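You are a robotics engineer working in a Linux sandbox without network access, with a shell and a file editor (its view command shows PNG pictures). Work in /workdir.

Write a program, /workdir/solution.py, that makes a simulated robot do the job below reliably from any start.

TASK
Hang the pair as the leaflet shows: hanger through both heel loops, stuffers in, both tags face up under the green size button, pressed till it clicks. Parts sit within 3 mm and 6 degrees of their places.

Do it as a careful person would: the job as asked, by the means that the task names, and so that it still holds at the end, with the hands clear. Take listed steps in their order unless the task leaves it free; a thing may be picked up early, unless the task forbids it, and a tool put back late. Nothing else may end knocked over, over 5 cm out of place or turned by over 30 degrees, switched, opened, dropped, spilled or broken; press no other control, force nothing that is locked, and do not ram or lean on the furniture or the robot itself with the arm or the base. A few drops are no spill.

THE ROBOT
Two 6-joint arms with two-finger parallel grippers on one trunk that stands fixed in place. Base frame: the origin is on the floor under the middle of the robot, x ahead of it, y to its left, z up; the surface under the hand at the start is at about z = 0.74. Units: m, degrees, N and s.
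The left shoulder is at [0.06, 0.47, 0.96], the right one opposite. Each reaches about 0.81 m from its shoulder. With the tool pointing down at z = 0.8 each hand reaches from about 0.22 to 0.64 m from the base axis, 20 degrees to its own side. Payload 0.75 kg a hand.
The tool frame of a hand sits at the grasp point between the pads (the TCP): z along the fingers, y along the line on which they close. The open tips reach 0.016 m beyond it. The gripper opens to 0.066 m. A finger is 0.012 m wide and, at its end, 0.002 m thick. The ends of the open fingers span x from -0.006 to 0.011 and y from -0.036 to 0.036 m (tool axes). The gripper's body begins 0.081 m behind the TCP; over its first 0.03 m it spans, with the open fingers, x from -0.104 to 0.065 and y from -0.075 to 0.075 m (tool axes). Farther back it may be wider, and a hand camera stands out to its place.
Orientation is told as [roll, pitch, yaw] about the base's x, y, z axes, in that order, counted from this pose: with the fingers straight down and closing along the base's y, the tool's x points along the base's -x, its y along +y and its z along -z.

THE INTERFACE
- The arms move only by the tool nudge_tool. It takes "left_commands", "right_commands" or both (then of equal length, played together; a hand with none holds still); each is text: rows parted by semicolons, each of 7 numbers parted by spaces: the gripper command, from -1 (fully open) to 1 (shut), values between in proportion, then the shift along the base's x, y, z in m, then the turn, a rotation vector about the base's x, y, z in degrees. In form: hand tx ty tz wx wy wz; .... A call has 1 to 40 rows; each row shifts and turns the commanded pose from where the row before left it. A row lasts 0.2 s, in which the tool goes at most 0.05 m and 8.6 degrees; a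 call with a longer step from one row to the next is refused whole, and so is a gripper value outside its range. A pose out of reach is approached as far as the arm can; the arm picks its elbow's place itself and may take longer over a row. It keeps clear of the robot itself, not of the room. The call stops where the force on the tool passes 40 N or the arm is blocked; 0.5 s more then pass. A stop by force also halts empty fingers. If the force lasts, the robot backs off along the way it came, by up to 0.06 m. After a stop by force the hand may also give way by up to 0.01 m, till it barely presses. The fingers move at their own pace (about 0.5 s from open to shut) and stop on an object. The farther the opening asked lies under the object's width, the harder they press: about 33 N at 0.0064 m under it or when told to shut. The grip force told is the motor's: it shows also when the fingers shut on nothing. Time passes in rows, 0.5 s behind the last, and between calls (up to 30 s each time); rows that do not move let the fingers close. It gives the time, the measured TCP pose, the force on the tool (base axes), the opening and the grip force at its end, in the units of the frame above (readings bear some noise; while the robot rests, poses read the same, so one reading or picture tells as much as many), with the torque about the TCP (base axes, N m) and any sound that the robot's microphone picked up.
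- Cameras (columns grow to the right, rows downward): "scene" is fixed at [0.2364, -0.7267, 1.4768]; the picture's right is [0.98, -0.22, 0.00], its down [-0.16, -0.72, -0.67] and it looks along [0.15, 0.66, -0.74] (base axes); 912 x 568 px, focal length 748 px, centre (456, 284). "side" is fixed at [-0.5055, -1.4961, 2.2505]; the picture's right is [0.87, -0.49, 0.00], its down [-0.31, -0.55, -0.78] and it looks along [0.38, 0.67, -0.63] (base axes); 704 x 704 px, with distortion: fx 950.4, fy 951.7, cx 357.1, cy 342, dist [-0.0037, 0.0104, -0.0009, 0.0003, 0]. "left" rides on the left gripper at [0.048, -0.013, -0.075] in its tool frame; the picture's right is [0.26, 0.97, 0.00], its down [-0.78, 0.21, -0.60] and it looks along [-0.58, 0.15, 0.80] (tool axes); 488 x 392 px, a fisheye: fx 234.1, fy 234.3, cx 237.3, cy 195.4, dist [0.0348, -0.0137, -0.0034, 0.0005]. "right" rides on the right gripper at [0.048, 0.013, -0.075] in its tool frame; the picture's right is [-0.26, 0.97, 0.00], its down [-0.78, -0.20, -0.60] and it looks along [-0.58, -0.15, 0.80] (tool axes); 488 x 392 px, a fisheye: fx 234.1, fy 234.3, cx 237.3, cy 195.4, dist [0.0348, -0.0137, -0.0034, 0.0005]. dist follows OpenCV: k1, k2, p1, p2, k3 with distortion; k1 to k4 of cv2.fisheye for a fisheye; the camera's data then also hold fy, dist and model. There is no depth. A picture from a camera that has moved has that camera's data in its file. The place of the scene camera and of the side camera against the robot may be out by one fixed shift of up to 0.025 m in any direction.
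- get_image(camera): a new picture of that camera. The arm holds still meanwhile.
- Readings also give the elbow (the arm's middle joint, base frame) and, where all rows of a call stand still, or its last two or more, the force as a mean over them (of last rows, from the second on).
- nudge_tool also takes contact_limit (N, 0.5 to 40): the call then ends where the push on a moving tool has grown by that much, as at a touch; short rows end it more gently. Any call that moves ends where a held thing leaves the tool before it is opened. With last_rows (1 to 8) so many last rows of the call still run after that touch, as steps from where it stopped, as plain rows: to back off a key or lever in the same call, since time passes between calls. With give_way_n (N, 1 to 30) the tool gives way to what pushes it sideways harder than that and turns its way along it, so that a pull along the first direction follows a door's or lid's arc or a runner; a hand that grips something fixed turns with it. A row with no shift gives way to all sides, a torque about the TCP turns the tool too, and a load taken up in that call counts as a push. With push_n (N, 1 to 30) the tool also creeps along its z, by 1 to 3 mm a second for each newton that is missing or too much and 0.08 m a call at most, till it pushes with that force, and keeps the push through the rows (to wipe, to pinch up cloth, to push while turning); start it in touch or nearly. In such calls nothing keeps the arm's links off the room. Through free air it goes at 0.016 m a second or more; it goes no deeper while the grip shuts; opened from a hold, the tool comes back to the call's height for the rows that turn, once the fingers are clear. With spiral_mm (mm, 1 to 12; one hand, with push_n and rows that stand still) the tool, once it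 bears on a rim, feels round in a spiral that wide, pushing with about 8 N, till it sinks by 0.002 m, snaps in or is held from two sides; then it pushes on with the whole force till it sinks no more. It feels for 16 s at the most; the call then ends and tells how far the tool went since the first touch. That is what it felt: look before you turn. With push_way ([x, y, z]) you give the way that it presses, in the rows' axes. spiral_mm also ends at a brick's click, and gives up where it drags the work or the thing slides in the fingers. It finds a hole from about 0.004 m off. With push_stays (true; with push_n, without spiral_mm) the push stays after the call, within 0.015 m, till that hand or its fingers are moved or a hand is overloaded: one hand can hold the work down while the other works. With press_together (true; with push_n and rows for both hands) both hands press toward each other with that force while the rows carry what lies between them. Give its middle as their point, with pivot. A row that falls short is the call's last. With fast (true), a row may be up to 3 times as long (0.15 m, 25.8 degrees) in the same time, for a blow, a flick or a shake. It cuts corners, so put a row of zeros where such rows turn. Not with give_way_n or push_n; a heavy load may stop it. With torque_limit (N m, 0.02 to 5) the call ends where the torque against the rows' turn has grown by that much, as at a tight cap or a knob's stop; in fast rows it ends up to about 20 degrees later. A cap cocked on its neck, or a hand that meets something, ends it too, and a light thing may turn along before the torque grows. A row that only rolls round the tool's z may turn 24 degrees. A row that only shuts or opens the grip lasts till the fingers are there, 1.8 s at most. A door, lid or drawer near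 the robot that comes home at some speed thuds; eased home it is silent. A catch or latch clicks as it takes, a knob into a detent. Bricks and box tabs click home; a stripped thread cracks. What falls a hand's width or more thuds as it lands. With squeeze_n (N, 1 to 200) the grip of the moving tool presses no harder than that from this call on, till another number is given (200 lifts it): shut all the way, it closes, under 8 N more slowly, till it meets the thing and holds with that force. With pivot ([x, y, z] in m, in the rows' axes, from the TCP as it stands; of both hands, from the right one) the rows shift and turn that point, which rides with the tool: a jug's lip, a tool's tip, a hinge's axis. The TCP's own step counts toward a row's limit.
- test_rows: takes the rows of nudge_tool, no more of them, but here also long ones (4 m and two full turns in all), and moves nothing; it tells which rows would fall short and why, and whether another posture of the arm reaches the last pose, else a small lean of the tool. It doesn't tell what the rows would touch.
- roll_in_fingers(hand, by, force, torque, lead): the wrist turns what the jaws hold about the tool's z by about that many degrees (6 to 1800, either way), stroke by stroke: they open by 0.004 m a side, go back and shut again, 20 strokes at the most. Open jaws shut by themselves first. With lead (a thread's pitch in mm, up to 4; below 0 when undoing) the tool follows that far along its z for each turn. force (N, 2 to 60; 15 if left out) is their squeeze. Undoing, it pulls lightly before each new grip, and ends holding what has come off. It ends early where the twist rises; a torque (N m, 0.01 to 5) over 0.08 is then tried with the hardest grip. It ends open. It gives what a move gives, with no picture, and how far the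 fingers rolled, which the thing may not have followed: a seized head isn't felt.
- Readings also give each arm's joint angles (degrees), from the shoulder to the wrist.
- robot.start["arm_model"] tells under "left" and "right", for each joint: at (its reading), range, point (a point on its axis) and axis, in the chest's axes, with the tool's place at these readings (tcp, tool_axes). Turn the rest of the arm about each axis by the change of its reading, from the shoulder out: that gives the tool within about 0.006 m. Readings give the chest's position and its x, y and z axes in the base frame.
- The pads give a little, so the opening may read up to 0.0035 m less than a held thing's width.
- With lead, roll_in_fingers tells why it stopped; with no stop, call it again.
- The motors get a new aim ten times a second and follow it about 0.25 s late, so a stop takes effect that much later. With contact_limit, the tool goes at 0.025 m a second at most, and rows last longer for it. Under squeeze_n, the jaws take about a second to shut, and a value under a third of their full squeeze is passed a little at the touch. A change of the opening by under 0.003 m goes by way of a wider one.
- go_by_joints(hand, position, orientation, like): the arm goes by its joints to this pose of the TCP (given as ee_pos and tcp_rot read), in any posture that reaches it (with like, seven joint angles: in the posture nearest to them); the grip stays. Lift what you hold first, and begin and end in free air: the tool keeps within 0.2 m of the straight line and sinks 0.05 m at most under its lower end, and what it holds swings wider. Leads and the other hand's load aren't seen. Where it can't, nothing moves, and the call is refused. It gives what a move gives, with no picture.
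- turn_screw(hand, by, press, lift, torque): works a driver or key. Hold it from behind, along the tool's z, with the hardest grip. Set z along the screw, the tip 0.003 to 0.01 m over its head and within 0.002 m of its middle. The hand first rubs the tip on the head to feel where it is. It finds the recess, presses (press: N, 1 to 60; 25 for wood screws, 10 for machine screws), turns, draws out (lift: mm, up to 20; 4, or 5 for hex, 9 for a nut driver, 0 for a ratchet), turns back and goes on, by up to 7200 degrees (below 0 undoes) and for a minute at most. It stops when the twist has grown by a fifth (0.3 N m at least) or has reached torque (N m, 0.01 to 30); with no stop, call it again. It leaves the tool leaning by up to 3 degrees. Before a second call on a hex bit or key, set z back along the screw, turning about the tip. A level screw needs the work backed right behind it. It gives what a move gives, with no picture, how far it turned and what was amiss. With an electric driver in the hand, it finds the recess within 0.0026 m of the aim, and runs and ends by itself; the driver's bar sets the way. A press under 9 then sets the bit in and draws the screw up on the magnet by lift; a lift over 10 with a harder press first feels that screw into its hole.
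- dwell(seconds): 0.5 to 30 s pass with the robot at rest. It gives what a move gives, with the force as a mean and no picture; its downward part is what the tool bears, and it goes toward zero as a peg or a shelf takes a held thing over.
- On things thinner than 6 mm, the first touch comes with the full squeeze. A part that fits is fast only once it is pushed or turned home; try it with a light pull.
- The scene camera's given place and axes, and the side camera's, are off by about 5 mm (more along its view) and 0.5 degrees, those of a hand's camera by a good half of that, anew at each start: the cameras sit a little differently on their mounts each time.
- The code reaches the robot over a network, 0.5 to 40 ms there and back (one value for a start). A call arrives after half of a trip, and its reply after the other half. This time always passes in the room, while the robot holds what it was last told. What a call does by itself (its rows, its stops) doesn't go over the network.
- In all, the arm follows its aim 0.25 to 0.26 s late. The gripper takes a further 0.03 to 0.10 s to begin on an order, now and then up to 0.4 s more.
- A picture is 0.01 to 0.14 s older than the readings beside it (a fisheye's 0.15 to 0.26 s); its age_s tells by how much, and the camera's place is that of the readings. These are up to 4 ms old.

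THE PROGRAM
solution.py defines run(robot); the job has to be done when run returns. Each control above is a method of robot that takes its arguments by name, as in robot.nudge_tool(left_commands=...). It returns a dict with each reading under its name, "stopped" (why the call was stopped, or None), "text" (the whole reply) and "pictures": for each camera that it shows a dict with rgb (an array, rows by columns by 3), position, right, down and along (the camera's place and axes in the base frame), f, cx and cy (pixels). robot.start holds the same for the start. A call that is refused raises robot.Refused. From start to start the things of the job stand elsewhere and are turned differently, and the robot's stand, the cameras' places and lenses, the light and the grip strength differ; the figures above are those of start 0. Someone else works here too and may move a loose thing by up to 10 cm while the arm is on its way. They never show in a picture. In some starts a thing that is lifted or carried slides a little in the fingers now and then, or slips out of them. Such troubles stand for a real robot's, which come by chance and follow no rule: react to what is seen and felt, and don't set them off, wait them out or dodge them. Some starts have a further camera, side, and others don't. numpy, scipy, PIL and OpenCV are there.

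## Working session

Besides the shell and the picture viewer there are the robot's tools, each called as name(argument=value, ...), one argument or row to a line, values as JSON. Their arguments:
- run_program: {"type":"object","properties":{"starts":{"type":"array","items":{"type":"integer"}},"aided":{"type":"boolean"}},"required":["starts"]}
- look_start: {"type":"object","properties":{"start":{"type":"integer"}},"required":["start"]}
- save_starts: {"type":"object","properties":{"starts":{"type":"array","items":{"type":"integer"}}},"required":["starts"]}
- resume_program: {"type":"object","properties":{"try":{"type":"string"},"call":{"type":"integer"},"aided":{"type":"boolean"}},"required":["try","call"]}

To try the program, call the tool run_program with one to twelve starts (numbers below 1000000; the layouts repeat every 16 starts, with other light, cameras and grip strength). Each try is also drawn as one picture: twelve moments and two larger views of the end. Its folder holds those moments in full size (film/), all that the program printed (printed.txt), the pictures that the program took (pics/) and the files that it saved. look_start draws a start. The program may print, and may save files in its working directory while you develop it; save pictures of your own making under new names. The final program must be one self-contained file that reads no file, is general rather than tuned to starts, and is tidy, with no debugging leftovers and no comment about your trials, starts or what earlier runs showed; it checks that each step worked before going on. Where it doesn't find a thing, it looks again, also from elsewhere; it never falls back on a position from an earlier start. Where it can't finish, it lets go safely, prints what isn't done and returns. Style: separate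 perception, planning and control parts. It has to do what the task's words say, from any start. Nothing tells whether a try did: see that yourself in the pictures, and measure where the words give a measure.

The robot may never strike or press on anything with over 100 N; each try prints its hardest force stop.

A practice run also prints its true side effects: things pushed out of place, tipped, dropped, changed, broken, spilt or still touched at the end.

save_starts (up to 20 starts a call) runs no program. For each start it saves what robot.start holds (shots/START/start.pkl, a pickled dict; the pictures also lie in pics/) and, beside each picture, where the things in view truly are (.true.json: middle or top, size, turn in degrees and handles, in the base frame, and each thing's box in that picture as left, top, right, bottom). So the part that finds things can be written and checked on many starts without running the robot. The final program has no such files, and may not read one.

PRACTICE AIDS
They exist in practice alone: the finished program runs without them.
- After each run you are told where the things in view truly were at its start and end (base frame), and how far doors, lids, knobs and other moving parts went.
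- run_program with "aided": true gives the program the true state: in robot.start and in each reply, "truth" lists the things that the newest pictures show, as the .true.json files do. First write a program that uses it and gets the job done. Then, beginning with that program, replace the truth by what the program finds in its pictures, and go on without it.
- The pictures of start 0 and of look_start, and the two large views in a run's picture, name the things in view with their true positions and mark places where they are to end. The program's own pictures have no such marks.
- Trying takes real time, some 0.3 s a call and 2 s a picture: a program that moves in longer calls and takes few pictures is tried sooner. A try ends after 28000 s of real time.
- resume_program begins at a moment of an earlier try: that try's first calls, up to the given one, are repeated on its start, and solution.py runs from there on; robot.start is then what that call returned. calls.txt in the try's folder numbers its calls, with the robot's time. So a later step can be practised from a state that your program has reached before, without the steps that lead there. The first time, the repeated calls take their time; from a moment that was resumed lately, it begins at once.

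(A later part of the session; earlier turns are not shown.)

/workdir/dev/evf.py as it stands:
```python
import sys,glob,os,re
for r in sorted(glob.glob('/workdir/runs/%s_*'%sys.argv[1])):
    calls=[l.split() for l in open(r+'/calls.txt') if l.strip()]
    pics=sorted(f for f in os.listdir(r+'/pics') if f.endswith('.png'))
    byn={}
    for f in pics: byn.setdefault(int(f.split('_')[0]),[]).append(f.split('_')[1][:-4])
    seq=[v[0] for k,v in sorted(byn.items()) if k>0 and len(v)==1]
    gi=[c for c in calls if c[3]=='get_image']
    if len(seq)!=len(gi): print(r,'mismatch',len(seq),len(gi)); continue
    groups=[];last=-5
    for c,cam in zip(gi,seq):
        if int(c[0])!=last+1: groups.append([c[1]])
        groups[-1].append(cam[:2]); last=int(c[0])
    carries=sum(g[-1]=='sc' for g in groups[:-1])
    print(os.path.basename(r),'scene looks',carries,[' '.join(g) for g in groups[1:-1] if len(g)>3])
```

run_program(
  starts=[1107,1108,1109,1110,1111,1112,1113,1114,1115,1116,1117,1118],
)

```text
start 1107: the program ran to its end; ended at 625 s after 428 calls; force stops 0; side effects: none; picture: runs/048_start1107/film.png
truly, at the start (base frame, m): studded hanger middle [0.274, 0.126, 0.771], turned -76.0 degrees; kraft tag middle [0.307, 0.031, 0.763], turned -76.0 degrees; barcode tag middle [0.323, -0.032, 0.763], turned -76.0 degrees; light blue trainer middle [0.316, -0.45, 0.782], turned 141.0 degrees; pulp stuffer middle [0.258, -0.247, 0.772], turned -166.0 degrees; light blue trainer middle [0.444, -0.236, 0.782], turned -170.0 degrees; pulp stuffer middle [0.627, -0.23, 0.772], turned -171.0 degrees; green size button middle [0.513, 0.097, 0.748], turned -137.0 degrees; shoe strap middle [0.446, -0.245, 0.802], turned to -0.0 degrees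 (shut 0.0, open 110.0); shoe strap middle [0.311, -0.457, 0.802], turned to -0.0 degrees (shut 0.0, open 110.0); tag rest middle [0.299, 0.065, 0.751], turned -76.0 degrees; yellow size button middle [0.47, 0.12, 0.748], turned -90.0 degrees; red size button middle [0.51, 0.18, 0.748], turned -90.0 degrees; leaflet middle [0.785, -0.226, 0.873], turned -95.0 degrees
truly, at the end (base frame, m): studded hanger middle [0.356, -0.151, 0.819], turned -90.0 degrees; kraft tag middle [0.354, -0.131, 0.815], turned 179.0 degrees; barcode tag middle [0.354, -0.171, 0.816], turned -1.0 degrees; light blue trainer middle [0.484, -0.109, 0.782], turned -91.0 degrees; pulp stuffer middle [0.449, -0.107, 0.795], turned -91.0 degrees; light blue trainer middle [0.483, -0.194, 0.782], turned -90.0 degrees; pulp stuffer middle [0.448, -0.195, 0.795], turned 91.0 degrees; green size button middle [0.354, -0.151, 0.825], turned 168.0 degrees; tag rest middle [0.299, 0.065, 0.751], turned -76.0 degrees
truly, parts that move: shoe strap turns from 0 (shut) to 110 (open) degrees: -0 at the start, -0 to -0 on the way, -0 at the end; shoe strap turns from 0 (shut) to 110 (open) degrees: -0 at the start, -0 to -0 on the way, -0 at the end; shoe strap turns from 0 (shut) to 110 (open) degrees: -0 at the start, -0 to -0 on the way, -0 at the end; shoe strap turns from 0 (shut) to 110 (open) degrees: -0 at the start, -0 to -0 on the way, -0 at the end; shoe strap turns from 0 (shut) to 110 (open) degrees: -0 at the start, -0 to -0 on the way, -0 at the end; shoe strap turns from 0 (shut) to 110 (open) degrees: -0 at the start, -0 to -0 on the way, -0 at the end; shoe strap turns from 0 (shut) to 110 (open) degrees: -0 at the start, -0 to -0 on the way, -0 at the end; shoe strap turns from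 0 (shut) to 110 (open) degrees: -0 at the start, -0 to -0 on the way, -0 at the end
The pair is hung.

start 1108: the program ran to its end; ended at 453 s after 327 calls; force stops 0; side effects: none; picture: runs/048_start1108/film.png
truly, at the start (base frame, m): studded hanger middle [0.282, 0.225, 0.771], turned -76.0 degrees; kraft tag middle [0.314, 0.13, 0.763], turned -76.0 degrees; barcode tag middle [0.33, 0.067, 0.763], turned -76.0 degrees; light blue trainer middle [0.34, -0.563, 0.782], turned 165.0 degrees; pulp stuffer middle [0.262, -0.032, 0.772], turned -166.0 degrees; light blue trainer middle [0.498, -0.072, 0.782], turned -119.0 degrees; pulp stuffer middle [0.42, -0.301, 0.772], turned 109.0 degrees; green size button middle [0.253, -0.252, 0.748], turned 40.0 degrees; tag rest middle [0.306, 0.164, 0.751], turned -76.0 degrees; yellow size button middle [0.47, 0.12, 0.748], turned -90.0 degrees; shoe strap middle [0.506, -0.077, 0.802], turned to -0.0 degrees (shut 0.0, open 110.0); red size button middle [0.51, 0.18, 0.748], turned -90.0 degrees; shoe strap middle [0.338, -0.573, 0.802], turned to -0.0 degrees (shut 0.0, open 110.0)
truly, at the end (base frame, m): studded hanger middle [0.356, -0.15, 0.819], turned -90.0 degrees; kraft tag middle [0.355, -0.129, 0.815], turned -180.0 degrees; barcode tag middle [0.355, -0.169, 0.816], turned 0.0 degrees; light blue trainer middle [0.482, -0.108, 0.782], turned -89.0 degrees; pulp stuffer middle [0.447, -0.194, 0.795], turned -91.0 degrees; light blue trainer middle [0.482, -0.193, 0.782], turned -89.0 degrees; pulp stuffer middle [0.448, -0.107, 0.795], turned 91.0 degrees; green size button middle [0.354, -0.15, 0.825], turned 10.0 degrees; tag rest middle [0.306, 0.164, 0.751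], turned -76.0 degrees
truly, parts that move: shoe strap turns from 0 (shut) to 110 (open) degrees: -0 at the start, -0 to -0 on the way, -0 at the end; shoe strap turns from 0 (shut) to 110 (open) degrees: -0 at the start, -0 to -0 on the way, -0 at the end; shoe strap turns from 0 (shut) to 110 (open) degrees: -0 at the start, -0 to -0 on the way, -0 at the end; shoe strap turns from 0 (shut) to 110 (open) degrees: -0 at the start, -0 to -0 on the way, -0 at the end; shoe strap turns from 0 (shut) to 110 (open) degrees: -0 at the start, -0 to -0 on the way, -0 at the end; shoe strap turns from 0 (shut) to 110 (open) degrees: -0 at the start, -0 to -0 on the way, -0 at the end; shoe strap turns from 0 (shut) to 110 (open) degrees: -0 at the start, -0 to -0 on the way, -0 at the end; shoe strap turns from 0 (shut) to 110 (open) degrees: -0 at the start, -0 to -0 on the way, -0 at the end
The pair is hung.

start 1109: the program ran to its end; ended at 560 s after 398 calls; force stops 0; side effects: none; picture: runs/048_start1109/film.png
truly, at the start (base frame, m): studded hanger middle [0.406, 0.348, 0.771], turned -97.0 degrees; kraft tag middle [0.403, 0.247, 0.763], turned -97.0 degrees; barcode tag middle [0.395, 0.183, 0.763], turned -97.0 degrees; light blue trainer middle [0.515, -0.291, 0.782], turned 85.0 degrees; pulp stuffer middle [0.439, -0.128, 0.772], turned 74.0 degrees; light blue trainer middle [0.656, 0.036, 0.782], turned -61.0 degrees; pulp stuffer middle [0.445, -0.192, 0.772], turned -86.0 degrees; green size button middle [0.506, -0.124, 0.748], turned -66.0 degrees; tag rest middle [0.407, 0.282, 0.751], turned -97.0 degrees; shoe strap middle [0.506, -0.291, 0.802], turned to -0.0 degrees (shut 0.0, open 110.0); yellow size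 button middle [0.57, 0.27, 0.748], turned -90.0 degrees; red size button middle [0.61, 0.33, 0.748], turned -90.0 degrees; shoe strap middle [0.665, 0.04, 0.802], turned to -0.0 degrees (shut 0.0, open 110.0)
truly, at the end (base frame, m): studded hanger middle [0.456, 0.001, 0.819], turned -91.0 degrees; kraft tag middle [0.454, 0.02, 0.815], turned -180.0 degrees; barcode tag middle [0.454, -0.02, 0.816], turned 1.0 degrees; light blue trainer middle [0.582, 0.045, 0.782], turned -89.0 degrees; pulp stuffer middle [0.548, 0.046, 0.795], turned 91.0 degrees; light blue trainer middle [0.582, -0.041, 0.782], turned -89.0 degrees; pulp stuffer middle [0.548, -0.043, 0.795], turned -88.0 degrees; green size button middle [0.454, 0.001, 0.825], turned -77.0 degrees; tag rest middle [0.407, 0.282, 0.751], turned -97.0 degrees
truly, parts that move: shoe strap turns from 0 (shut) to 110 (open) degrees: -0 at the start, -0 to -0 on the way, -0 at the end; shoe strap turns from 0 (shut) to 110 (open) degrees: -0 at the start, -0 to -0 on the way, -0 at the end; shoe strap turns from 0 (shut) to 110 (open) degrees: -0 at the start, -0 to -0 on the way, -0 at the end; shoe strap turns from 0 (shut) to 110 (open) degrees: -0 at the start, -0 to -0 on the way, -0 at the end; shoe strap turns from 0 (shut) to 110 (open) degrees: -0 at the start, -0 to -0 on the way, -0 at the end; shoe strap turns from 0 (shut) to 110 (open) degrees: -0 at the start, -0 to -0 on the way, -0 at the end; shoe strap turns from 0 (shut) to 110 (open) degrees: -0 at the start, -0 to -0 on the way, -0 at the end; shoe strap turns from 0 (shut) to 110 (open) degrees: -0 at the start, -0 to -0 on the way, -0 at the end
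The pair is hung.

start 1110: the program ran to its end; ended at 404 s after 279 calls; force stops 0; side effects: none; picture: runs/048_start1110/film.png
truly, at the start (base frame, m): studded hanger middle [0.3, 0.268, 0.771], turned -101.0 degrees; kraft tag middle [0.289, 0.168, 0.763], turned -101.0 degrees; barcode tag middle [0.276, 0.104, 0.763], turned -101.0 degrees; light blue trainer middle [0.296, -0.459, 0.782], turned -135.0 degrees; pulp stuffer middle [0.318, 0.003, 0.772], turned -83.0 degrees; light blue trainer middle [0.347, -0.254, 0.782], turned -74.0 degrees; pulp stuffer middle [0.485, -0.256, 0.772], turned 37.0 degrees; green size button middle [0.387, 0.233, 0.748], turned 85.0 degrees; shoe strap middle [0.356, -0.252, 0.802], turned to -0.0 degrees (shut 0.0, open 110.0); yellow size button middle [0.42, 0.17, 0.748], turned -90.0 degrees; tag rest middle [0.296, 0.202, 0.751], turned -101.0 degrees; red size button middle [0.46, 0.23, 0.748], turned -90.0 degrees; leaflet middle [0.67, -0.139, 0.873], turned -103.0 degrees; shoe strap middle [0.303, -0.465, 0.802], turned to -0.0 degrees (shut 0.0, open 110.0)
truly, at the end (base frame, m): studded hanger middle [0.305, -0.1, 0.819], turned -90.0 degrees; kraft tag middle [0.304, -0.08, 0.815], turned 180.0 degrees; barcode tag middle [0.304, -0.12, 0.816], turned 0.0 degrees; light blue trainer middle [0.432, -0.057, 0.782], turned -90.0 degrees; pulp stuffer middle [0.398, -0.055, 0.795], turned -90.0 degrees; light blue trainer middle [0.432, -0.142, 0.782], turned -89.0 degrees; pulp stuffer middle [0.397, -0.143, 0.795], turned 89.0 degrees; green size button middle [0.304, -0.1, 0.825], turned 145.0 degrees; tag rest middle [0.296, 0.202, 0.751], turned -101.0 degrees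; shoe strap middle [0.441, -0.142, 0.802], turned to -0.0 degrees (shut 0.0, open 110.0); yellow size button middle [0.42, 0.17, 0.748], turned -90.0 degrees; red size button middle [0.46, 0.23, 0.748], turned -90.0 degrees
truly, parts that move: shoe strap turns from 0 (shut) to 110 (open) degrees: -0 at the start, -0 to -0 on the way, -0 at the end; shoe strap turns from 0 (shut) to 110 (open) degrees: -0 at the start, -0 to -0 on the way, -0 at the end; shoe strap turns from 0 (shut) to 110 (open) degrees: -0 at the start, -0 to -0 on the way, -0 at the end; shoe strap turns from 0 (shut) to 110 (open) degrees: -0 at the start, -0 to -0 on the way, -0 at the end; shoe strap turns from 0 (shut) to 110 (open) degrees: -0 at the start, -0 to -0 on the way, -0 at the end; shoe strap turns from 0 (shut) to 110 (open) degrees: -0 at the start, -0 to -0 on the way, -0 at the end; shoe strap turns from 0 (shut) to 110 (open) degrees: -0 at the start, -0 to -0 on the way, -0 at the end; shoe strap turns from 0 (shut) to 110 (open) degrees: -0 at the start, -0 to -0 on the way, -0 at the end
The pair is hung.

start 1111: the program ran to its end; ended at 425 s after 280 calls; force stops 0; side effects: none; picture: runs/048_start1111/film.png
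truly, at the start (base frame, m): studded hanger middle [0.309, 0.47, 0.771], turned -101.0 degrees; kraft tag middle [0.299, 0.37, 0.763], turned -101.0 degrees; barcode tag middle [0.288, 0.306, 0.763], turned -101.0 degrees; light blue trainer middle [0.503, -0.214, 0.782], turned -97.0 degrees; pulp stuffer middle [0.31, -0.057, 0.772], turned 23.0 degrees; light blue trainer middle [0.517, -0.041, 0.782], turned -153.0 degrees; pulp stuffer middle [0.381, -0.311, 0.772], turned -45.0 degrees; green size button middle [0.306, 0.149, 0.748], turned 10.0 degrees; shoe strap middle [0.521, -0.049, 0.802], turned to -0.0 degrees (shut 0.0, open 110.0); shoe strap middle [0.513, -0.215, 0.802], turned to -0.0 degrees (shut 0.0, open 110.0); yellow size button middle [0.47, 0.32, 0.748], turned -90.0 degrees; tag rest middle [0.306, 0.404, 0.751], turned -101.0 degrees; red size button middle [0.51, 0.38, 0.748], turned -90.0 degrees; leaflet middle [0.756, 0.018, 0.873], turned -81.0 degrees
truly, at the end (base frame, m): studded hanger middle [0.355, 0.05, 0.819], turned -90.0 degrees; kraft tag middle [0.354, 0.07, 0.815], turned 177.0 degrees; barcode tag middle [0.354, 0.029, 0.816], turned 1.0 degrees; light blue trainer middle [0.482, 0.094, 0.782], turned -90.0 degrees; pulp stuffer middle [0.447, 0.095, 0.795], turned 91.0 degrees; light blue trainer middle [0.481, 0.008, 0.782], turned -91.0 degrees; pulp stuffer middle [0.448, 0.008, 0.795], turned -90.0 degrees; green size button middle [0.353, 0.05, 0.825], turned 6.0 degrees; tag rest middle [0.306, 0.404, 0.751], turned -101.0 degrees
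truly, parts that move: shoe strap turns from 0 (shut) to 110 (open) degrees: -0 at the start, -0 to -0 on the way, -0 at the end; shoe strap turns from 0 (shut) to 110 (open) degrees: -0 at the start, -0 to -0 on the way, -0 at the end; shoe strap turns from 0 (shut) to 110 (open) degrees: -0 at the start, -0 to -0 on the way, -0 at the end; shoe strap turns from 0 (shut) to 110 (open) degrees: -0 at the start, -0 to -0 on the way, -0 at the end; shoe strap turns from 0 (shut) to 110 (open) degrees: -0 at the start, -0 to -0 on the way, -0 at the end; shoe strap turns from 0 (shut) to 110 (open) degrees: -0 at the start, -0 to -0 on the way, -0 at the end; shoe strap turns from 0 (shut) to 110 (open) degrees: -0 at the start, -0 to -0 on the way, -0 at the end; shoe strap turns from 0 (shut) to 110 (open) degrees: -0 at the start, -0 to -0 on the way, -0 at the end
The pair is hung.

start 1112: the program ran to its end; ended at 422 s after 298 calls; force stops 0; side effects: none; picture: runs/048_start1112/film.png
truly, at the start (base frame, m): studded hanger middle [0.33, 0.369, 0.771], turned -88.0 degrees; kraft tag middle [0.342, 0.27, 0.763], turned -88.0 degrees; barcode tag middle [0.344, 0.205, 0.763], turned -88.0 degrees; light blue trainer middle [0.527, -0.42, 0.782], turned -2.0 degrees; pulp stuffer middle [0.44, -0.185, 0.772], turned -142.0 degrees; light blue trainer middle [0.267, -0.192, 0.782], turned -150.0 degrees; pulp stuffer middle [0.447, -0.394, 0.772], turned 60.0 degrees; green size button middle [0.306, 0.126, 0.748], turned -69.0 degrees; shoe strap middle [0.272, -0.2, 0.802], turned to -0.0 degrees (shut 0.0, open 110.0); yellow size button middle [0.42, 0.22, 0.748], turned -90.0 degrees; tag rest middle [0.341, 0.305,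 0.751], turned -88.0 degrees; red size button middle [0.46, 0.28, 0.748], turned -90.0 degrees; shoe strap middle [0.527, -0.411, 0.802], turned to -0.0 degrees (shut 0.0, open 110.0); leaflet middle [0.7, -0.083, 0.873], turned -97.0 degrees
truly, at the end (base frame, m): studded hanger middle [0.305, -0.051, 0.819], turned -89.0 degrees; kraft tag middle [0.303, -0.031, 0.815], turned -179.0 degrees; barcode tag middle [0.304, -0.071, 0.816], turned 0.0 degrees; light blue trainer middle [0.432, -0.006, 0.782], turned -90.0 degrees; pulp stuffer middle [0.396, -0.094, 0.795], turned 90.0 degrees; light blue trainer middle [0.432, -0.093, 0.782], turned -89.0 degrees; pulp stuffer middle [0.398, -0.006, 0.795], turned 90.0 degrees; green size button middle [0.304, -0.051, 0.825], turned -52.0 degrees; tag rest middle [0.341, 0.305, 0.751], turned -88.0 degrees; yellow size button middle [0.42, 0.22, 0.748], turned -90.0 degrees; shoe strap middle [0.441, -0.093, 0.802], turned to -0.0 degrees (shut 0.0, open 110.0)
truly, parts that move: shoe strap turns from 0 (shut) to 110 (open) degrees: -0 at the start, -0 to -0 on the way, -0 at the end; shoe strap turns from 0 (shut) to 110 (open) degrees: -0 at the start, -0 to -0 on the way, -0 at the end; shoe strap turns from 0 (shut) to 110 (open) degrees: -0 at the start, -0 to -0 on the way, -0 at the end; shoe strap turns from 0 (shut) to 110 (open) degrees: -0 at the start, -0 to -0 on the way, -0 at the end; shoe strap turns from 0 (shut) to 110 (open) degrees: -0 at the start, -0 to -0 on the way, -0 at the end; shoe strap turns from 0 (shut) to 110 (open) degrees: -0 at the start, -0 to -0 on the way, -0 at the end; shoe strap turns from 0 (shut) to 110 (open) degrees: -0 at the start, -0 to -0 on the way, -0 at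 the end; shoe strap turns from 0 (shut) to 110 (open) degrees: -0 at the start, -0 to -0 on the way, -0 at the end
The pair is hung.

start 1113: the program ran to its end; ended at 549 s after 361 calls; force stops 0; side effects: none; picture: runs/048_start1113/film.png
truly, at the start (base frame, m): studded hanger middle [0.375, 0.263, 0.771], turned -92.0 degrees; kraft tag middle [0.38, 0.163, 0.763], turned -92.0 degrees; barcode tag middle [0.378, 0.098, 0.763], turned -92.0 degrees; light blue trainer middle [0.609, -0.344, 0.782], turned -124.0 degrees; pulp stuffer middle [0.394, 0.027, 0.772], turned -70.0 degrees; light blue trainer middle [0.529, -0.091, 0.782], turned -14.0 degrees; pulp stuffer middle [0.549, -0.48, 0.772], turned -27.0 degrees; green size button middle [0.422, -0.159, 0.748], turned -59.0 degrees; tag rest middle [0.382, 0.198, 0.751], turned -92.0 degrees; yellow size button middle [0.52, 0.22, 0.748], turned -90.0 degrees; shoe strap middle [0.532, -0.082, 0.802], turned to -0.0 degrees (shut 0.0, open 110.0); red size button middle [0.56, 0.28, 0.748], turned -90.0 degrees; shoe strap middle [0.617, -0.349, 0.802], turned to -0.0 degrees (shut 0.0, open 110.0)
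truly, at the end (base frame, m): studded hanger middle [0.406, -0.049, 0.819], turned -91.0 degrees; kraft tag middle [0.404, -0.03, 0.815], turned -179.0 degrees; barcode tag middle [0.404, -0.07, 0.816], turned 1.0 degrees; light blue trainer middle [0.532, -0.007, 0.782], turned -90.0 degrees; pulp stuffer middle [0.496, -0.094, 0.795], turned -90.0 degrees; light blue trainer middle [0.53, -0.093, 0.782], turned -89.0 degrees; pulp stuffer middle [0.5, -0.007, 0.795], turned -90.0 degrees; green size button middle [0.404, -0.049, 0.825], turned -56.0 degrees; tag rest middle [0.382, 0.198, 0.751], turned -92.0 degrees
truly, parts that move: shoe strap turns from 0 (shut) to 110 (open) degrees: -0 at the start, -0 to -0 on the way, -0 at the end; shoe strap turns from 0 (shut) to 110 (open) degrees: -0 at the start, -0 to -0 on the way, -0 at the end; shoe strap turns from 0 (shut) to 110 (open) degrees: -0 at the start, -0 to -0 on the way, -0 at the end; shoe strap turns from 0 (shut) to 110 (open) degrees: -0 at the start, -0 to -0 on the way, -0 at the end; shoe strap turns from 0 (shut) to 110 (open) degrees: -0 at the start, -0 to -0 on the way, -0 at the end; shoe strap turns from 0 (shut) to 110 (open) degrees: -0 at the start, -0 to -0 on the way, -0 at the end; shoe strap turns from 0 (shut) to 110 (open) degrees: -0 at the start, -0 to -0 on the way, -0 at the end; shoe strap turns from 0 (shut) to 110 (open) degrees: -0 at the start, -0 to -0 on the way, -0 at the end
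The pair is hung.

start 1114: the program ran to its end; ended at 390 s after 271 calls; force stops 0; side effects: none; picture: runs/048_start1114/film.png
truly, at the start (base frame, m): studded hanger middle [0.352, 0.333, 0.771], turned -86.0 degrees; kraft tag middle [0.369, 0.234, 0.763], turned -86.0 degrees; barcode tag middle [0.374, 0.169, 0.763], turned -86.0 degrees; light blue trainer middle [0.52, -0.419, 0.782], turned -41.0 degrees; pulp stuffer middle [0.341, -0.311, 0.772], turned -10.0 degrees; light blue trainer middle [0.521, -0.207, 0.782], turned -157.0 degrees; pulp stuffer middle [0.31, -0.196, 0.772], turned -107.0 degrees; green size button middle [0.394, 0.076, 0.748], turned 32.0 degrees; tag rest middle [0.366, 0.269, 0.751], turned -86.0 degrees; shoe strap middle [0.524, -0.216, 0.802], turned to -0.0 degrees (shut 0.0, open 110.0); yellow size button middle [0.52, 0.22, 0.748], turned -90.0 degrees; red size button middle [0.56, 0.28, 0.748], turned -90.0 degrees; shoe strap middle [0.526, -0.411, 0.802], turned to -0.0 degrees (shut 0.0, open 110.0)
truly, at the end (base frame, m): studded hanger middle [0.406, -0.051, 0.819], turned -90.0 degrees; kraft tag middle [0.404, -0.031, 0.815], turned -180.0 degrees; barcode tag middle [0.405, -0.071, 0.816], turned -1.0 degrees; light blue trainer middle [0.53, -0.007, 0.782], turned -90.0 degrees; pulp stuffer middle [0.496, -0.005, 0.795], turned -89.0 degrees; light blue trainer middle [0.531, -0.093, 0.782], turned -89.0 degrees; pulp stuffer middle [0.498, -0.095, 0.795], turned -89.0 degrees; green size button middle [0.404, -0.051, 0.825], turned 58.0 degrees; tag rest middle [0.366, 0.269, 0.751], turned -86.0 degrees
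truly, parts that move: shoe strap turns from 0 (shut) to 110 (open) degrees: -0 at the start, -0 to -0 on the way, -0 at the end; shoe strap turns from 0 (shut) to 110 (open) degrees: -0 at the start, -0 to -0 on the way, -0 at the end; shoe strap turns from 0 (shut) to 110 (open) degrees: -0 at the start, -0 to -0 on the way, -0 at the end; shoe strap turns from 0 (shut) to 110 (open) degrees: -0 at the start, -0 to -0 on the way, -0 at the end; shoe strap turns from 0 (shut) to 110 (open) degrees: -0 at the start, -0 to -0 on the way, -0 at the end; shoe strap turns from 0 (shut) to 110 (open) degrees: -0 at the start, -0 to -0 on the way, -0 at the end; shoe strap turns from 0 (shut) to 110 (open) degrees: -0 at the start, -0 to -0 on the way, -0 at the end; shoe strap turns from 0 (shut) to 110 (open) degrees: -0 at the start, -0 to -0 on the way, -0 at the end
The pair is hung.

start 1115: the program ran to its end; ended at 485 s after 365 calls; force stops 0; side effects: none; picture: runs/048_start1115/film.png
truly, at the start (base frame, m): studded hanger middle [0.363, 0.286, 0.771], turned -87.0 degrees; kraft tag middle [0.378, 0.187, 0.763], turned -87.0 degrees; barcode tag middle [0.382, 0.122, 0.763], turned -87.0 degrees; light blue trainer middle [0.476, -0.396, 0.782], turned -151.0 degrees; pulp stuffer middle [0.316, -0.022, 0.772], turned 121.0 degrees; light blue trainer middle [0.559, -0.127, 0.782], turned 41.0 degrees; pulp stuffer middle [0.408, -0.228, 0.772], turned 25.0 degrees; green size button middle [0.428, -0.107, 0.748], turned -78.0 degrees; tag rest middle [0.376, 0.222, 0.751], turned -87.0 degrees; yellow size button middle [0.47, 0.17, 0.748], turned -90.0 degrees; red size button middle [0.51, 0.23, 0.748], turned -90.0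 degrees; shoe strap middle [0.553, -0.12, 0.802], turned to -0.0 degrees (shut 0.0, open 110.0); shoe strap middle [0.481, -0.404, 0.802], turned to -0.0 degrees (shut 0.0, open 110.0)
truly, at the end (base frame, m): studded hanger middle [0.356, -0.1, 0.819], turned -90.0 degrees; kraft tag middle [0.355, -0.081, 0.815], turned -179.0 degrees; barcode tag middle [0.355, -0.121, 0.816], turned 0.0 degrees; light blue trainer middle [0.482, -0.057, 0.782], turned -90.0 degrees; pulp stuffer middle [0.448, -0.144, 0.795], turned 91.0 degrees; light blue trainer middle [0.482, -0.142, 0.782], turned -89.0 degrees; pulp stuffer middle [0.447, -0.055, 0.795], turned 90.0 degrees; green size button middle [0.354, -0.1, 0.825], turned -92.0 degrees; tag rest middle [0.376, 0.222, 0.751], turned -87.0 degrees
truly, parts that move: shoe strap turns from 0 (shut) to 110 (open) degrees: -0 at the start, -0 to -0 on the way, -0 at the end; shoe strap turns from 0 (shut) to 110 (open) degrees: -0 at the start, -0 to -0 on the way, -0 at the end; shoe strap turns from 0 (shut) to 110 (open) degrees: -0 at the start, -0 to -0 on the way, -0 at the end; shoe strap turns from 0 (shut) to 110 (open) degrees: -0 at the start, -0 to -0 on the way, -0 at the end; shoe strap turns from 0 (shut) to 110 (open) degrees: -0 at the start, -0 to -0 on the way, -0 at the end; shoe strap turns from 0 (shut) to 110 (open) degrees: -0 at the start, -0 to -0 on the way, -0 at the end; shoe strap turns from 0 (shut) to 110 (open) degrees: -0 at the start, -0 to -0 on the way, -0 at the end; shoe strap turns from 0 (shut) to 110 (open) degrees: -0 at the start, -0 to -0 on the way, -0 at the end
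The pair is hung.

start 1116: the program ran to its end; ended at 527 s after 359 calls; force stops 0; side effects: none; picture: runs/048_start1116/film.png
truly, at the start (base frame, m): studded hanger middle [0.37, 0.199, 0.771], turned -93.0 degrees; kraft tag middle [0.373, 0.098, 0.763], turned -93.0 degrees; barcode tag middle [0.369, 0.033, 0.763], turned -93.0 degrees; light blue trainer middle [0.463, -0.57, 0.782], turned -91.0 degrees; pulp stuffer middle [0.319, -0.16, 0.772], turned -74.0 degrees; light blue trainer middle [0.411, -0.328, 0.782], turned -71.0 degrees; pulp stuffer middle [0.577, -0.193, 0.772], turned 158.0 degrees; green size button middle [0.397, -0.057, 0.748], turned 164.0 degrees; shoe strap middle [0.42, -0.325, 0.802], turned to -0.0 degrees (shut 0.0, open 110.0); tag rest middle [0.375, 0.133, 0.751], turned -93.0 degrees; shoe strap middle [0.472, -0.57, 0.802], turned to -0.0 degrees (shut 0.0, open 110.0); yellow size button middle [0.52, 0.07, 0.748], turned -90.0 degrees; red size button middle [0.56, 0.13, 0.748], turned -90.0 degrees; leaflet middle [0.751, -0.108, 0.873], turned -81.0 degrees
truly, at the end (base frame, m): studded hanger middle [0.406, -0.2, 0.819], turned -90.0 degrees; kraft tag middle [0.404, -0.18, 0.815], turned -180.0 degrees; barcode tag middle [0.404, -0.219, 0.816], turned 0.0 degrees; light blue trainer middle [0.532, -0.156, 0.782], turned -89.0 degrees; pulp stuffer middle [0.498, -0.155, 0.795], turned -89.0 degrees; light blue trainer middle [0.531, -0.243, 0.782], turned -90.0 degrees; pulp stuffer middle [0.498, -0.244, 0.795], turned 89.0 degrees; green size button middle [0.405, -0.2, 0.825], turned -141.0 degrees; tag rest middle [0.375, 0.133, 0.751], turned -93.0 degrees
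truly, parts that move: shoe strap turns from 0 (shut) to 110 (open) degrees: -0 at the start, -0 to -0 on the way, -0 at the end; shoe strap turns from 0 (shut) to 110 (open) degrees: -0 at the start, -0 to -0 on the way, -0 at the end; shoe strap turns from 0 (shut) to 110 (open) degrees: -0 at the start, -0 to -0 on the way, -0 at the end; shoe strap turns from 0 (shut) to 110 (open) degrees: -0 at the start, -0 to -0 on the way, -0 at the end; shoe strap turns from 0 (shut) to 110 (open) degrees: -0 at the start, -0 to -0 on the way, -0 at the end; shoe strap turns from 0 (shut) to 110 (open) degrees: -0 at the start, -0 to -0 on the way, -0 at the end; shoe strap turns from 0 (shut) to 110 (open) degrees: -0 at the start, -0 to -0 on the way, -0 at the end; shoe strap turns from 0 (shut) to 110 (open) degrees: -0 at the start, -0 to -0 on the way, -0 at the end
The pair is hung.

start 1117: the program ran to its end; ended at 734 s after 491 calls; force stops 0; side effects: none; picture: runs/048_start1117/film.png
truly, at the start (base frame, m): studded hanger middle [0.4, 0.249, 0.771], turned -109.0 degrees; kraft tag middle [0.376, 0.151, 0.763], turned -109.0 degrees; barcode tag middle [0.354, 0.09, 0.763], turned -109.0 degrees; light blue trainer middle [0.543, -0.084, 0.782], turned 20.0 degrees; pulp stuffer middle [0.594, -0.326, 0.772], turned 7.0 degrees; light blue trainer middle [0.397, -0.308, 0.782], turned -93.0 degrees; pulp stuffer middle [0.386, -0.472, 0.772], turned -180.0 degrees; green size button middle [0.601, 0.277, 0.748], turned 95.0 degrees; shoe strap middle [0.406, -0.309, 0.802], turned to -0.0 degrees (shut 0.0, open 110.0); tag rest middle [0.387, 0.185, 0.751], turned -109.0 degrees; shoe strap middle [0.539, -0.075, 0.802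], turned to -0.0 degrees (shut 0.0, open 110.0); yellow size button middle [0.52, 0.17, 0.748], turned -90.0 degrees; red size button middle [0.56, 0.23, 0.748], turned -90.0 degrees
truly, at the end (base frame, m): studded hanger middle [0.406, -0.101, 0.819], turned -89.0 degrees; kraft tag middle [0.405, -0.081, 0.815], turned 179.0 degrees; barcode tag middle [0.404, -0.121, 0.816], turned 0.0 degrees; light blue trainer middle [0.531, -0.057, 0.782], turned -89.0 degrees; pulp stuffer middle [0.498, -0.144, 0.795], turned -90.0 degrees; light blue trainer middle [0.531, -0.142, 0.782], turned -89.0 degrees; pulp stuffer middle [0.497, -0.056, 0.795], turned -89.0 degrees; green size button middle [0.404, -0.101, 0.825], turned 104.0 degrees; tag rest middle [0.387, 0.185, 0.751], turned -109.0 degrees
truly, parts that move: shoe strap turns from 0 (shut) to 110 (open) degrees: -0 at the start, -0 to -0 on the way, -0 at the end; shoe strap turns from 0 (shut) to 110 (open) degrees: -0 at the start, -0 to -0 on the way, -0 at the end; shoe strap turns from 0 (shut) to 110 (open) degrees: -0 at the start, -0 to -0 on the way, -0 at the end; shoe strap turns from 0 (shut) to 110 (open) degrees: -0 at the start, -0 to -0 on the way, -0 at the end; shoe strap turns from 0 (shut) to 110 (open) degrees: -0 at the start, -0 to -0 on the way, -0 at the end; shoe strap turns from 0 (shut) to 110 (open) degrees: -0 at the start, -0 to -0 on the way, -0 at the end; shoe strap turns from 0 (shut) to 110 (open) degrees: -0 at the start, -0 to -0 on the way, -0 at the end; shoe strap turns from 0 (shut) to 110 (open) degrees: -0 at the start, -0 to -0 on the way, -0 at the end
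The pair is hung.

start 1118: the program ran to its end; ended at 430 s after 295 calls; force stops 0; side effects: none; picture: runs/048_start1118/film.png
truly, at the start (base frame, m): studded hanger middle [0.354, 0.127, 0.771], turned -95.0 degrees; kraft tag middle [0.354, 0.027, 0.763], turned -95.0 degrees; barcode tag middle [0.348, -0.038, 0.763], turned -95.0 degrees; light blue trainer middle [0.555, -0.525, 0.782], turned -75.0 degrees; pulp stuffer middle [0.544, -0.038, 0.772], turned 25.0 degrees; light blue trainer middle [0.495, -0.405, 0.782], turned 88.0 degrees; pulp stuffer middle [0.358, -0.34, 0.772], turned -49.0 degrees; green size button middle [0.479, -0.12, 0.748], turned -49.0 degrees; tag rest middle [0.357, 0.062, 0.751], turned -95.0 degrees; yellow size button middle [0.52, 0.12, 0.748], turned -90.0 degrees; red size button middle [0.56, 0.18, 0.748], turned -90.0 degrees; shoe strap middle [0.485, -0.404, 0.802], turned to -0.0 degrees (shut 0.0, open 110.0)
truly, at the end (base frame, m): studded hanger middle [0.406, -0.149, 0.819], turned -90.0 degrees; kraft tag middle [0.404, -0.13, 0.815], turned -179.0 degrees; barcode tag middle [0.405, -0.17, 0.816], turned 0.0 degrees; light blue trainer middle [0.532, -0.107, 0.782], turned -90.0 degrees; pulp stuffer middle [0.496, -0.194, 0.795], turned -90.0 degrees; light blue trainer middle [0.531, -0.194, 0.782], turned -89.0 degrees; pulp stuffer middle [0.498, -0.106, 0.795], turned -90.0 degrees; green size button middle [0.404, -0.149, 0.825], turned -46.0 degrees; tag rest middle [0.357, 0.062, 0.751], turned -95.0 degrees
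truly, parts that move: shoe strap turns from 0 (shut) to 110 (open) degrees: -0 at the start, -0 to -0 on the way, -0 at the end; shoe strap turns from 0 (shut) to 110 (open) degrees: -0 at the start, -0 to -0 on the way, -0 at the end; shoe strap turns from 0 (shut) to 110 (open) degrees: -0 at the start, -0 to -0 on the way, -0 at the end; shoe strap turns from 0 (shut) to 110 (open) degrees: -0 at the start, -0 to -0 on the way, -0 at the end; shoe strap turns from 0 (shut) to 110 (open) degrees: -0 at the start, -0 to -0 on the way, -0 at the end; shoe strap turns from 0 (shut) to 110 (open) degrees: -0 at the start, -0 to -0 on the way, -0 at the end; shoe strap turns from 0 (shut) to 110 (open) degrees: -0 at the start, -0 to -0 on the way, -0 at the end; shoe strap turns from 0 (shut) to 110 (open) degrees: -0 at the start, -0 to -0 on the way, -0 at the end
The pair is hung.
```

```bash
cd /workdir && python dev/evf.py 048; cat src/80_job.py | sed -n 1,400p
```

```text
048_start1107 scene looks 16 ['154.4 ri sc sc', '177.8 ri sc si', '186.6 sc si sc si sc', '333.9 ri sc si', '353.1 sc si sc si sc', '361.7 ri sc si', '384.2 ri sc ri sc si', '422.8 ri sc ri sc si']
048_start1108 scene looks 10 []
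048_start1109 scene looks 12 []
048_start1110 scene looks 9 ['121.0 ri sc si', '175.1 ri sc si']
048_start1111 scene looks 9 []
048_start1112 scene looks 11 ['212.4 ri sc ri sc si']
048_start1113 scene looks 12 ['133.8 ri sc si', '143.9 sc si sc si sc', '225.7 ri sc si', '234.0 sc si sc si sc']
048_start1114 scene looks 8 []
048_start1115 scene looks 11 []
048_start1116 scene looks 11 []
048_start1117 scene looks 15 ['393.2 ri ri sc si']
048_start1118 scene looks 9 ['328.9 ri sc si']
# ======================================================================================
# Control: the job
# ======================================================================================

@dataclass
class Handling:
    """How a kind of part is handled; in newtons, millimetres and degrees."""
    squeeze: float
    spot: tuple             # the spot of the part whose place counts
    size: float             # turns count as they show this far from the spot
    drop: float = 0.0       # the height over its place at which it is let go
    slack: float = 1.0      # how much higher or lower will do
    tolerance: float = 1.0  # how exactly it is led in
    accuracy: float = 1.2   # how exactly it is held before it is let go
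    limit: float = 2.4      # how exactly it has to lie then
    lean: float = 0.0       # how far it is tipped back on its way in, so that a toe does not drag


HANDLING = {HANGER: Handling(25, (0, 0, 0), 30, slack=2),
            BUTTON: Handling(25, (0, 0, 0), 20),
            STUFFER: Handling(12, (0, 0, 15), 30, drop=3.4, slack=1.5, tolerance=1.5, accuracy=0.9, limit=2.6),
            **dict.fromkeys(SHOES, Handling(25, (40, 0, 55), 50, drop=1, tolerance=1.5, accuracy=1.1, limit=1.8,
                                            lean=3)),
            **dict.fromkeys(TAGS, Handling(12, (0, 0, 0), 25, drop=0.5, slack=5))}


class Job:
    """Works through the leaflet, looking after every move."""

    MOST_TRIES, MOST_CORRECTIONS = 16, 3
    ASKED_LIMIT, WIDEST_LIMIT = 3, 7

    def __init__(self, robot):
        self.robot, self.scene = robot, Scene(robot.start)
        self.arms = {hand: Arm(robot, self.scene, hand) for hand in HANDS}
        self.fixed_cameras = [name for name in self.scene.cameras if name not in HANDS]
        self.steps = leaflet_steps()
        self.planner = Planner(self.scene, self.steps)
        self.grasp = self.origin = self.hand_origin = None
        self.has_dropped = False

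    # ---- looking ----

    def look(self, camera, *watched):
        picture = Picture(self.robot.get_image(camera=camera)["pictures"][camera])
        return self.scene.take_in(camera, picture, watched)

    def audit(self, camera, *watched, trusted=False):
        """Takes a picture.  A loose thing that seems gone from its place, or a watched one that shows
        badly and is not trusted, is checked with the fixed cameras, and looked for anew unless they
        show it there."""
        sightings = self.look(camera, *watched)
        doubted = [thing for thing, sighting in sightings.items() if self.planner.is_loose(thing)
                   and (sighting.refuted or thing in watched and not (trusted or sighting.good or sighting.hidden))]
        others = [other for other in self.fixed_cameras if other != camera]
        for other in others:
            second = self.look(other) if doubted else {}
            doubted = [thing for thing in doubted if thing not in second or not second[thing].good]
        self.discover(doubted, others + [camera])
        return sightings

    def missing(self):
        """The things that are not found, but for those that lie on such a one."""
        return [thing for thing in self.scene.things
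                if not thing.found and (thing.parent is None or thing.parent.found)]

    def discover(self, things, cameras):
        for thing in things:
            if self.scene.discover(thing, cameras) and thing.kind in SHOES:
                for camera in cameras:
                    self.weigh_side(camera, thing)

    def weigh_side(self, camera, shoe):
        if not any(step.thing for step in self.steps if step.kind in SHOES):
            self.scene.weigh_side(camera, shoe)

    def survey(self):
        """Finds the things on a rough map of the table, which aligns the cameras for a true one."""
        cameras = self.fixed_cameras + list(HANDS)
        for camera in cameras:
            self.scene.take_in(camera, Picture(self.robot.start["pictures"][camera]))
        self.scene.map_table(cameras)
        self.discover(self.missing(), cameras)
        self.scene.table = TableMap()
        self.scene.map_table(cameras)
        for arm in self.arms.values():
            arm.hold_still()
        self.look_round()
        self.scene.map_table(self.fixed_cameras)

    def look_round(self):
        """Clears the fixed cameras' view and looks in their pictures for what is missing."""
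        for arm in self.arms.values():
            self.park(arm)
        for camera in self.fixed_cameras:
            self.look(camera)
        self.discover(self.missing(), self.fixed_cameras)

    def inspect(self):
        """Looks whether a part that fell has struck others, and finds those anew."""
        self.has_dropped = False
        self.look_round()
        parts = [thing for thing in self.scene.things if thing.found and thing.kind in GRASPS]
        looks = [self.look(camera, *parts) for camera in self.fixed_cameras]
        self.discover([part for part in parts if any(sightings[part].refuted for sightings in looks)
                       and not any(sightings[part].good for sightings in looks)], self.fixed_cameras)

    def look_over(self, spot):
        """Brings a hand's camera over a spot of the table, if one gets there, and looks for what is
        missing.  Returns that camera or None."""
        for hand in HANDS if spot[1] > 0 else HANDS[::-1]:
            arm = self.arms[hand]
            pose = lookout_pose(arm.tool, spot)
            if pose is not None and spot[0] > DECK_EDGE and free_path(self.scene, arm.tool, pose) is not None:
                self.give_way_to(arm)
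                arm.travel(pose)
                self.audit(hand)
                self.discover(self.missing(), [hand])
                self.scene.map_table([hand])
                return hand
        return None

    def search(self, thing):
        """Looks for a thing from ever more places, first where it was last seen."""
        last = thing.middle[:2]
        spots = [np.array([x, y]) for x in (0.3, 0.55) for y in (0.0, -0.3, 0.3, -0.55, 0.55)]
        thing.sought = True
        self.look_round()
        for spot in [last] + sorted(spots, key=lambda spot: np.linalg.norm(spot - last)):
            if not thing.found:
                self.look_over(spot)

    def find_missing(self, step):
        """Seeks what a step needs, and once whatever else is missing, as it may be in the way."""
        for thing in self.missing():
            needed = any(part.kind in (JIG, step.kind) for part in [thing] + self.scene.riders(thing))
            if not thing.found and (needed or not thing.sought):
                self.search(thing)

    # ---- moving ----

    def is_parked(self, arm):
        return arm.distance_to(parking_pose(arm.tool)) < 0.04

    def park(self, arm):
        if not self.is_parked(arm):
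            arm.travel(parking_pose(arm.tool))

    def give_way_to(self, arm):
        for other in self.arms.values():
            if other is not arm:
                self.park(other)

    def steer(self, arm, aim, tolerance, check, focus=ON_FINGERTIPS):
        """Moves and looks in turns until the tool is at the pose that aim() gives."""
        for patience in (1, 1.15, 1.3, 1.6, 2, 2.5):
            is_free = arm.reach(aim(), 0.8 * patience * tolerance, focus)
            check()
            if arm.distance_to(aim(), focus) < patience * tolerance:
                return
            if not is_free:
                break
        raise Setback("the %s hand does not get to its place" % arm.hand)

    # ---- picking ----

    def pick(self, arm, thing, grasp):
        kind, planned = thing.kind, {other: other.pose for other in self.scene.things if other.found}
        seen = []

        def aim(height):
            return lambda: raised(thing.pose @ grasp.pose, height)

        def check():
            seen.append(self.audit(arm.hand, thing, trusted=any(seen))[thing].good)
            for other, pose in planned.items():
                distance, turn, tilt = Goal(None, pose).miss(other)
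                if not other.found or distance > 0.02 or max(turn, tilt) > 15 * DEG:
                    raise Surprise("the %s has moved" % other.name)

        above = apply(thing.pose, kind.hull)[:, 2].max() - apply(thing.pose @ grasp.pose, FINGERTIP)[2]
        arm.grip = 1 - 2 * grasp.opening / FULL_GAP
        arm.travel(aim(above + 0.04)())
        thing.loosen(0.2 * thing.leeway() * (thing.parent is None))
        check()
        if not any(seen):
            arm.reach(aim(above + 0.02)(), 3 * MM)
            check()
        if not any(seen):
            self.find_fallen(arm, thing, thing.jolted())
            raise Setback("the hand's camera does not make out the %s" % thing.name)
        if kind in SHOES:
            self.weigh_side(arm.hand, thing)
            if thing.kind is not kind:
                raise Surprise("this is the other shoe")
        elif thing.may_be_reversed and (kind is BUTTON or kind in TAGS or kind is STUFFER and thing.has_toppled):
            if self.scene.weigh_ends(arm.hand, thing):
                raise Surprise("the %s lies the other way round" % thing.name)
        self.steer(arm, aim(min(above, 0.022) + 8 * MM), 1.8 * MM, check)
        self.steer(arm, aim(0), 1.2 * MM, check)
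        if grasp.on_surface:
            arm.push_down(6)
        arm.shut(HANDLING[kind].squeeze)
        arm.held_gap = arm.tool.gap
        if abs(arm.tool.gap - grasp.width + 1.5 * MM) > 2.6 * MM + 0.08 * grasp.width:
            arm.open_to(grasp.opening)
            raise Setback("the grip on the %s is amiss" % thing.name)
        self.grasp, self.origin, self.hand_origin = grasp, Goal(thing.parent, thing.local), arm.tool.pose
        thing.attach(arm.tool)
        thing.loosen(0.1 * thing.leeway())
        self.check_load(arm, thing)

    def check_load(self, arm, thing):
        """Measures how the part now sits in the fingers."""
        thing.loosen(0.003 * thing.leeway())
        if not arm.has_lost_its_load():
            sighting = self.look(arm.hand, thing)[thing]
            if sighting.convincing:
                return
            arm.shut(HANDLING[thing.kind].squeeze)
        if arm.has_lost_its_load() or not self.scene.refind_load(arm.tool, sighting.fit.merit) and sighting.refuted:
            raise Slip("the %s has slipped" % thing.name)

    # ---- placing ----

    def aim_on_the_way(self, thing, goal, shift):
        """Where the tool must be for a held part to be at a shift of a goal's approach."""
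        return goal.off(shift) @ frame((0, 0, 0), rot_y(-HANDLING[thing.kind].lean * DEG)) @ inverse(thing.local)

    def bring(self, arm, thing, goal, check):
        """Leads a held part in by its approach and down to its place."""
        handling = HANDLING[thing.kind]
        focus = Focus(apply(thing.local, np.array(handling.spot) * MM), handling.size * MM)
        tolerance, accuracy = np.array((handling.tolerance, handling.accuracy) if goal.base else (2, 2)) * MM
        leg = goal.leg_of(thing)
        if leg is None:
            arm.rise(0.025)
            check()
            arm.travel(self.aim_on_the_way(thing, goal, goal.approach[0]))
            check()
            slide, turn, tilt = Goal(arm.tool, inverse(self.grasp.pose)).miss(thing)
            has_slid = slide > 4 * MM or max(turn, tilt) > 5 * DEG
            if has_slid and np.isinf(self.planner.placing_cost(thing, goal.track())).any():
                raise Slip("the %s sits too crooked in the fingers" % thing.name)
        for shift in goal.approach[leg or 1:]:
            self.steer(arm, lambda: self.aim_on_the_way(thing, goal, shift), tolerance, check, focus)
        arm.reach(goal.off(handling.drop * MM * UP) @ inverse(thing.local), 0.7 * accuracy, focus, tries=4, learn=False)
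        check()

    def back_out(self, arm, thing, goal):
        """Leads a part that is on its way in back along that way."""
        for shift in goal.approach[goal.leg_of(thing) or 0:0:-1]:
            way = goal.base.pose[:3, :3] @ (shift - goal.shift_of(thing))
            arm.reach(shifted(arm.tool.pose, way), 2 * MM, tries=3)

    def put(self, arm, thing, goal):
        """Brings a part to its place, anew until it sits well.  A stuffer does not follow a shoe that it nudges."""
        handling, hanger = HANDLING[thing.kind], self.scene.one(HANGER)
        presses, touched = thing.kind is BUTTON and goal.base, hanger if thing.kind in SHOES else goal.base
        if thing.kind is STUFFER and goal.base:
            goal = goal.fixed_to(self.scene.one(JIG))

        def check():
            if goal.base and thing is not hanger:
                self.scene.jostle(touched)
            self.check_load(arm, thing)

        for allowed in ((handling.accuracy if goal.base else 3) + np.array([0, 0.2, 0.5, 0.8, 1.2])) * MM:
            try:
                self.bring(arm, thing, goal, check)
                offset = goal.offset(thing) - handling.drop * MM * UP
                if presses:
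                    self.press(arm, thing, offset)
                elif np.linalg.norm(offset[:2]) < allowed and abs(offset[2]) < allowed + handling.slack * MM:
                    return
            except Slip:
                raise
            except Setback:
                arm.shut(handling.squeeze)
                check()
            if presses and self.scene.latched:
                return self.square_up(arm, hanger)
        raise Setback("the %s does not go home" % thing.name)

    def press(self, arm, thing, offset):
        """Presses the button, if it sits on the stud, ever harder until it has clicked."""
        for force in range(8, 33, 6) if offset[2] < 10 * MM or self.scene.latched else ():
            arm.push_down(force)
            if self.scene.latched:
                break
        arm.push_down(0)
        self.check_load(arm, thing)

    def square_up(self, arm, hanger):
        """Turns the hanger, by the button on its stud, to the middle of its play on the pins."""
        for _ in range(6):
            self.scene.jostle(hanger)
            self.look(arm.hand, hanger)
            turn = yaw_of(inverse(self.scene.one(JIG).pose) @ hanger.pose)
            if abs(turn) < DEG:
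                break
            turn_back = hanger.pose @ flat(0, 0, 0, -turn) @ inverse(hanger.pose)
            arm.reach(turn_back @ arm.tool.pose, 0, tries=1, learn=False)

    def let_go(self, arm, thing, goal, opening):
        arm.open_to(opening)
        thing.settle(goal.base, goal.local)
        arm.rise(apply(thing.pose, thing.kind.hull)[:, 2].max() - apply(arm.tool.pose, FINGERTIP)[2] + 0.02)
        sighting = self.look(arm.hand, thing)[thing]
        if not sighting.good and not sighting.hidden:
            self.find_fallen(arm, thing, thing.jolted())

    def carry_out(self, carry, step):
        arm, thing, goal = self.arms[carry.tool.hand], carry.thing, carry.goal
        self.give_way_to(arm)
        self.pick(arm, thing, carry.grasp)
        step.thing = None
        for other in self.steps:
            if other.kind is thing.kind and goal.base is None:
                self.back_out(arm, thing, other.planned_goal(self.scene))
        if thing.kind is BUTTON:
            self.scene.latched = False
        self.put(arm, thing, goal)
        self.let_go(arm, thing, goal, carry.grasp.opening)

    # ---- setbacks ----

    def find_fallen(self, arm, thing, leads):
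        """Looks for a part that has not stayed where it was, first at these leads."""
        self.scene.lose(thing)
        thing.leads += leads
        cameras = [arm.hand] + self.fixed_cameras
        for camera in cameras:
            self.look(camera)
        self.discover([thing], cameras)

    def give_up_load(self, arm, thing, places):
        """Opens a hand that holds its part badly or not at all, and looks where that has gone."""
        leads = [(place.base, place.local) for place in places if np.linalg.norm(place.offset(thing)[:2]) < 0.04]
        arm.open_to(min(FULL_GAP, arm.tool.gap + 0.012))
        self.scene.lose(thing)
        self.has_dropped = True
        arm.rise(0.05)
        arm.open_to(0.05)
        self.find_fallen(arm, thing, leads)

    def unload(self, arm, thing, step):
        """Sets down what a hand still holds: where it is, if that is its place or where it came
        from; else on a free place; else with the hand back where it took hold."""
        arm.shut(HANDLING[thing.kind].squeeze)
        places = [step.goal(self.scene)] * (thing.kind is step.kind) + [self.origin]
        if arm.has_lost_its_load():
            return self.give_up_load(arm, thing, places)
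        fast = thing.kind is BUTTON and self.scene.latched
        goal = next((place for place in places if fast or place.miss(thing)[0] < 5 * MM), None)
        if goal is None:
            self.back_out(arm, thing, places[0])
            goal = self.planner.resting_place(thing)
            if goal is None:
                arm.rise(0.025)
                arm.travel(raised(self.hand_origin, 0.04))
                arm.reach(raised(self.hand_origin, 3 * MM), 2 * MM, tries=2, learn=False)
                return self.give_up_load(arm, thing, places)
            self.bring(arm, thing, goal, lambda: self.look(arm.hand, thing))
        self.let_go(arm, thing, goal, min(FULL_GAP, arm.tool.gap + 0.012))

    def recover(self, step):
        """Gets the hands empty and clear."""
        for arm in self.arms.values():
            for tries_left in (4, 3, 2, 1):
                try:
                    load = self.scene.load_of(arm.tool)
                    if load and tries_left > 1:
                        self.unload(arm, load, step)
                    elif load:
                        self.give_up_load(arm, load, [step.goal(self.scene)])
                    if not self.is_parked(arm):
                        arm.rise(0.04)
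                    break
                except Setback:
                    arm.hold_still()

    # ---- the steps ----

    def is_done(self, step):
        """The limit widens once a step has been corrected or later ones are under way."""
        if step.corrections == self.MOST_CORRECTIONS:
            return step.is_within(self.scene, self.WIDEST_LIMIT)
        if any(later.tries for later in self.steps[self.steps.index(step) + 1:]):
            return step.is_within(self.scene, self.ASKED_LIMIT)
        limit = HANDLING[step.kind].limit
        return step.is_within(self.scene, (limit + self.ASKED_LIMIT) / 2 if step.corrections else limit)

    def next_step(self):
        self.planner.take_stock()
        return next((step for step in self.steps if not self.is_done(step)), None)

    def advance(self, step):
        """Makes one carry toward a step."""
        if self.has_dropped:
```

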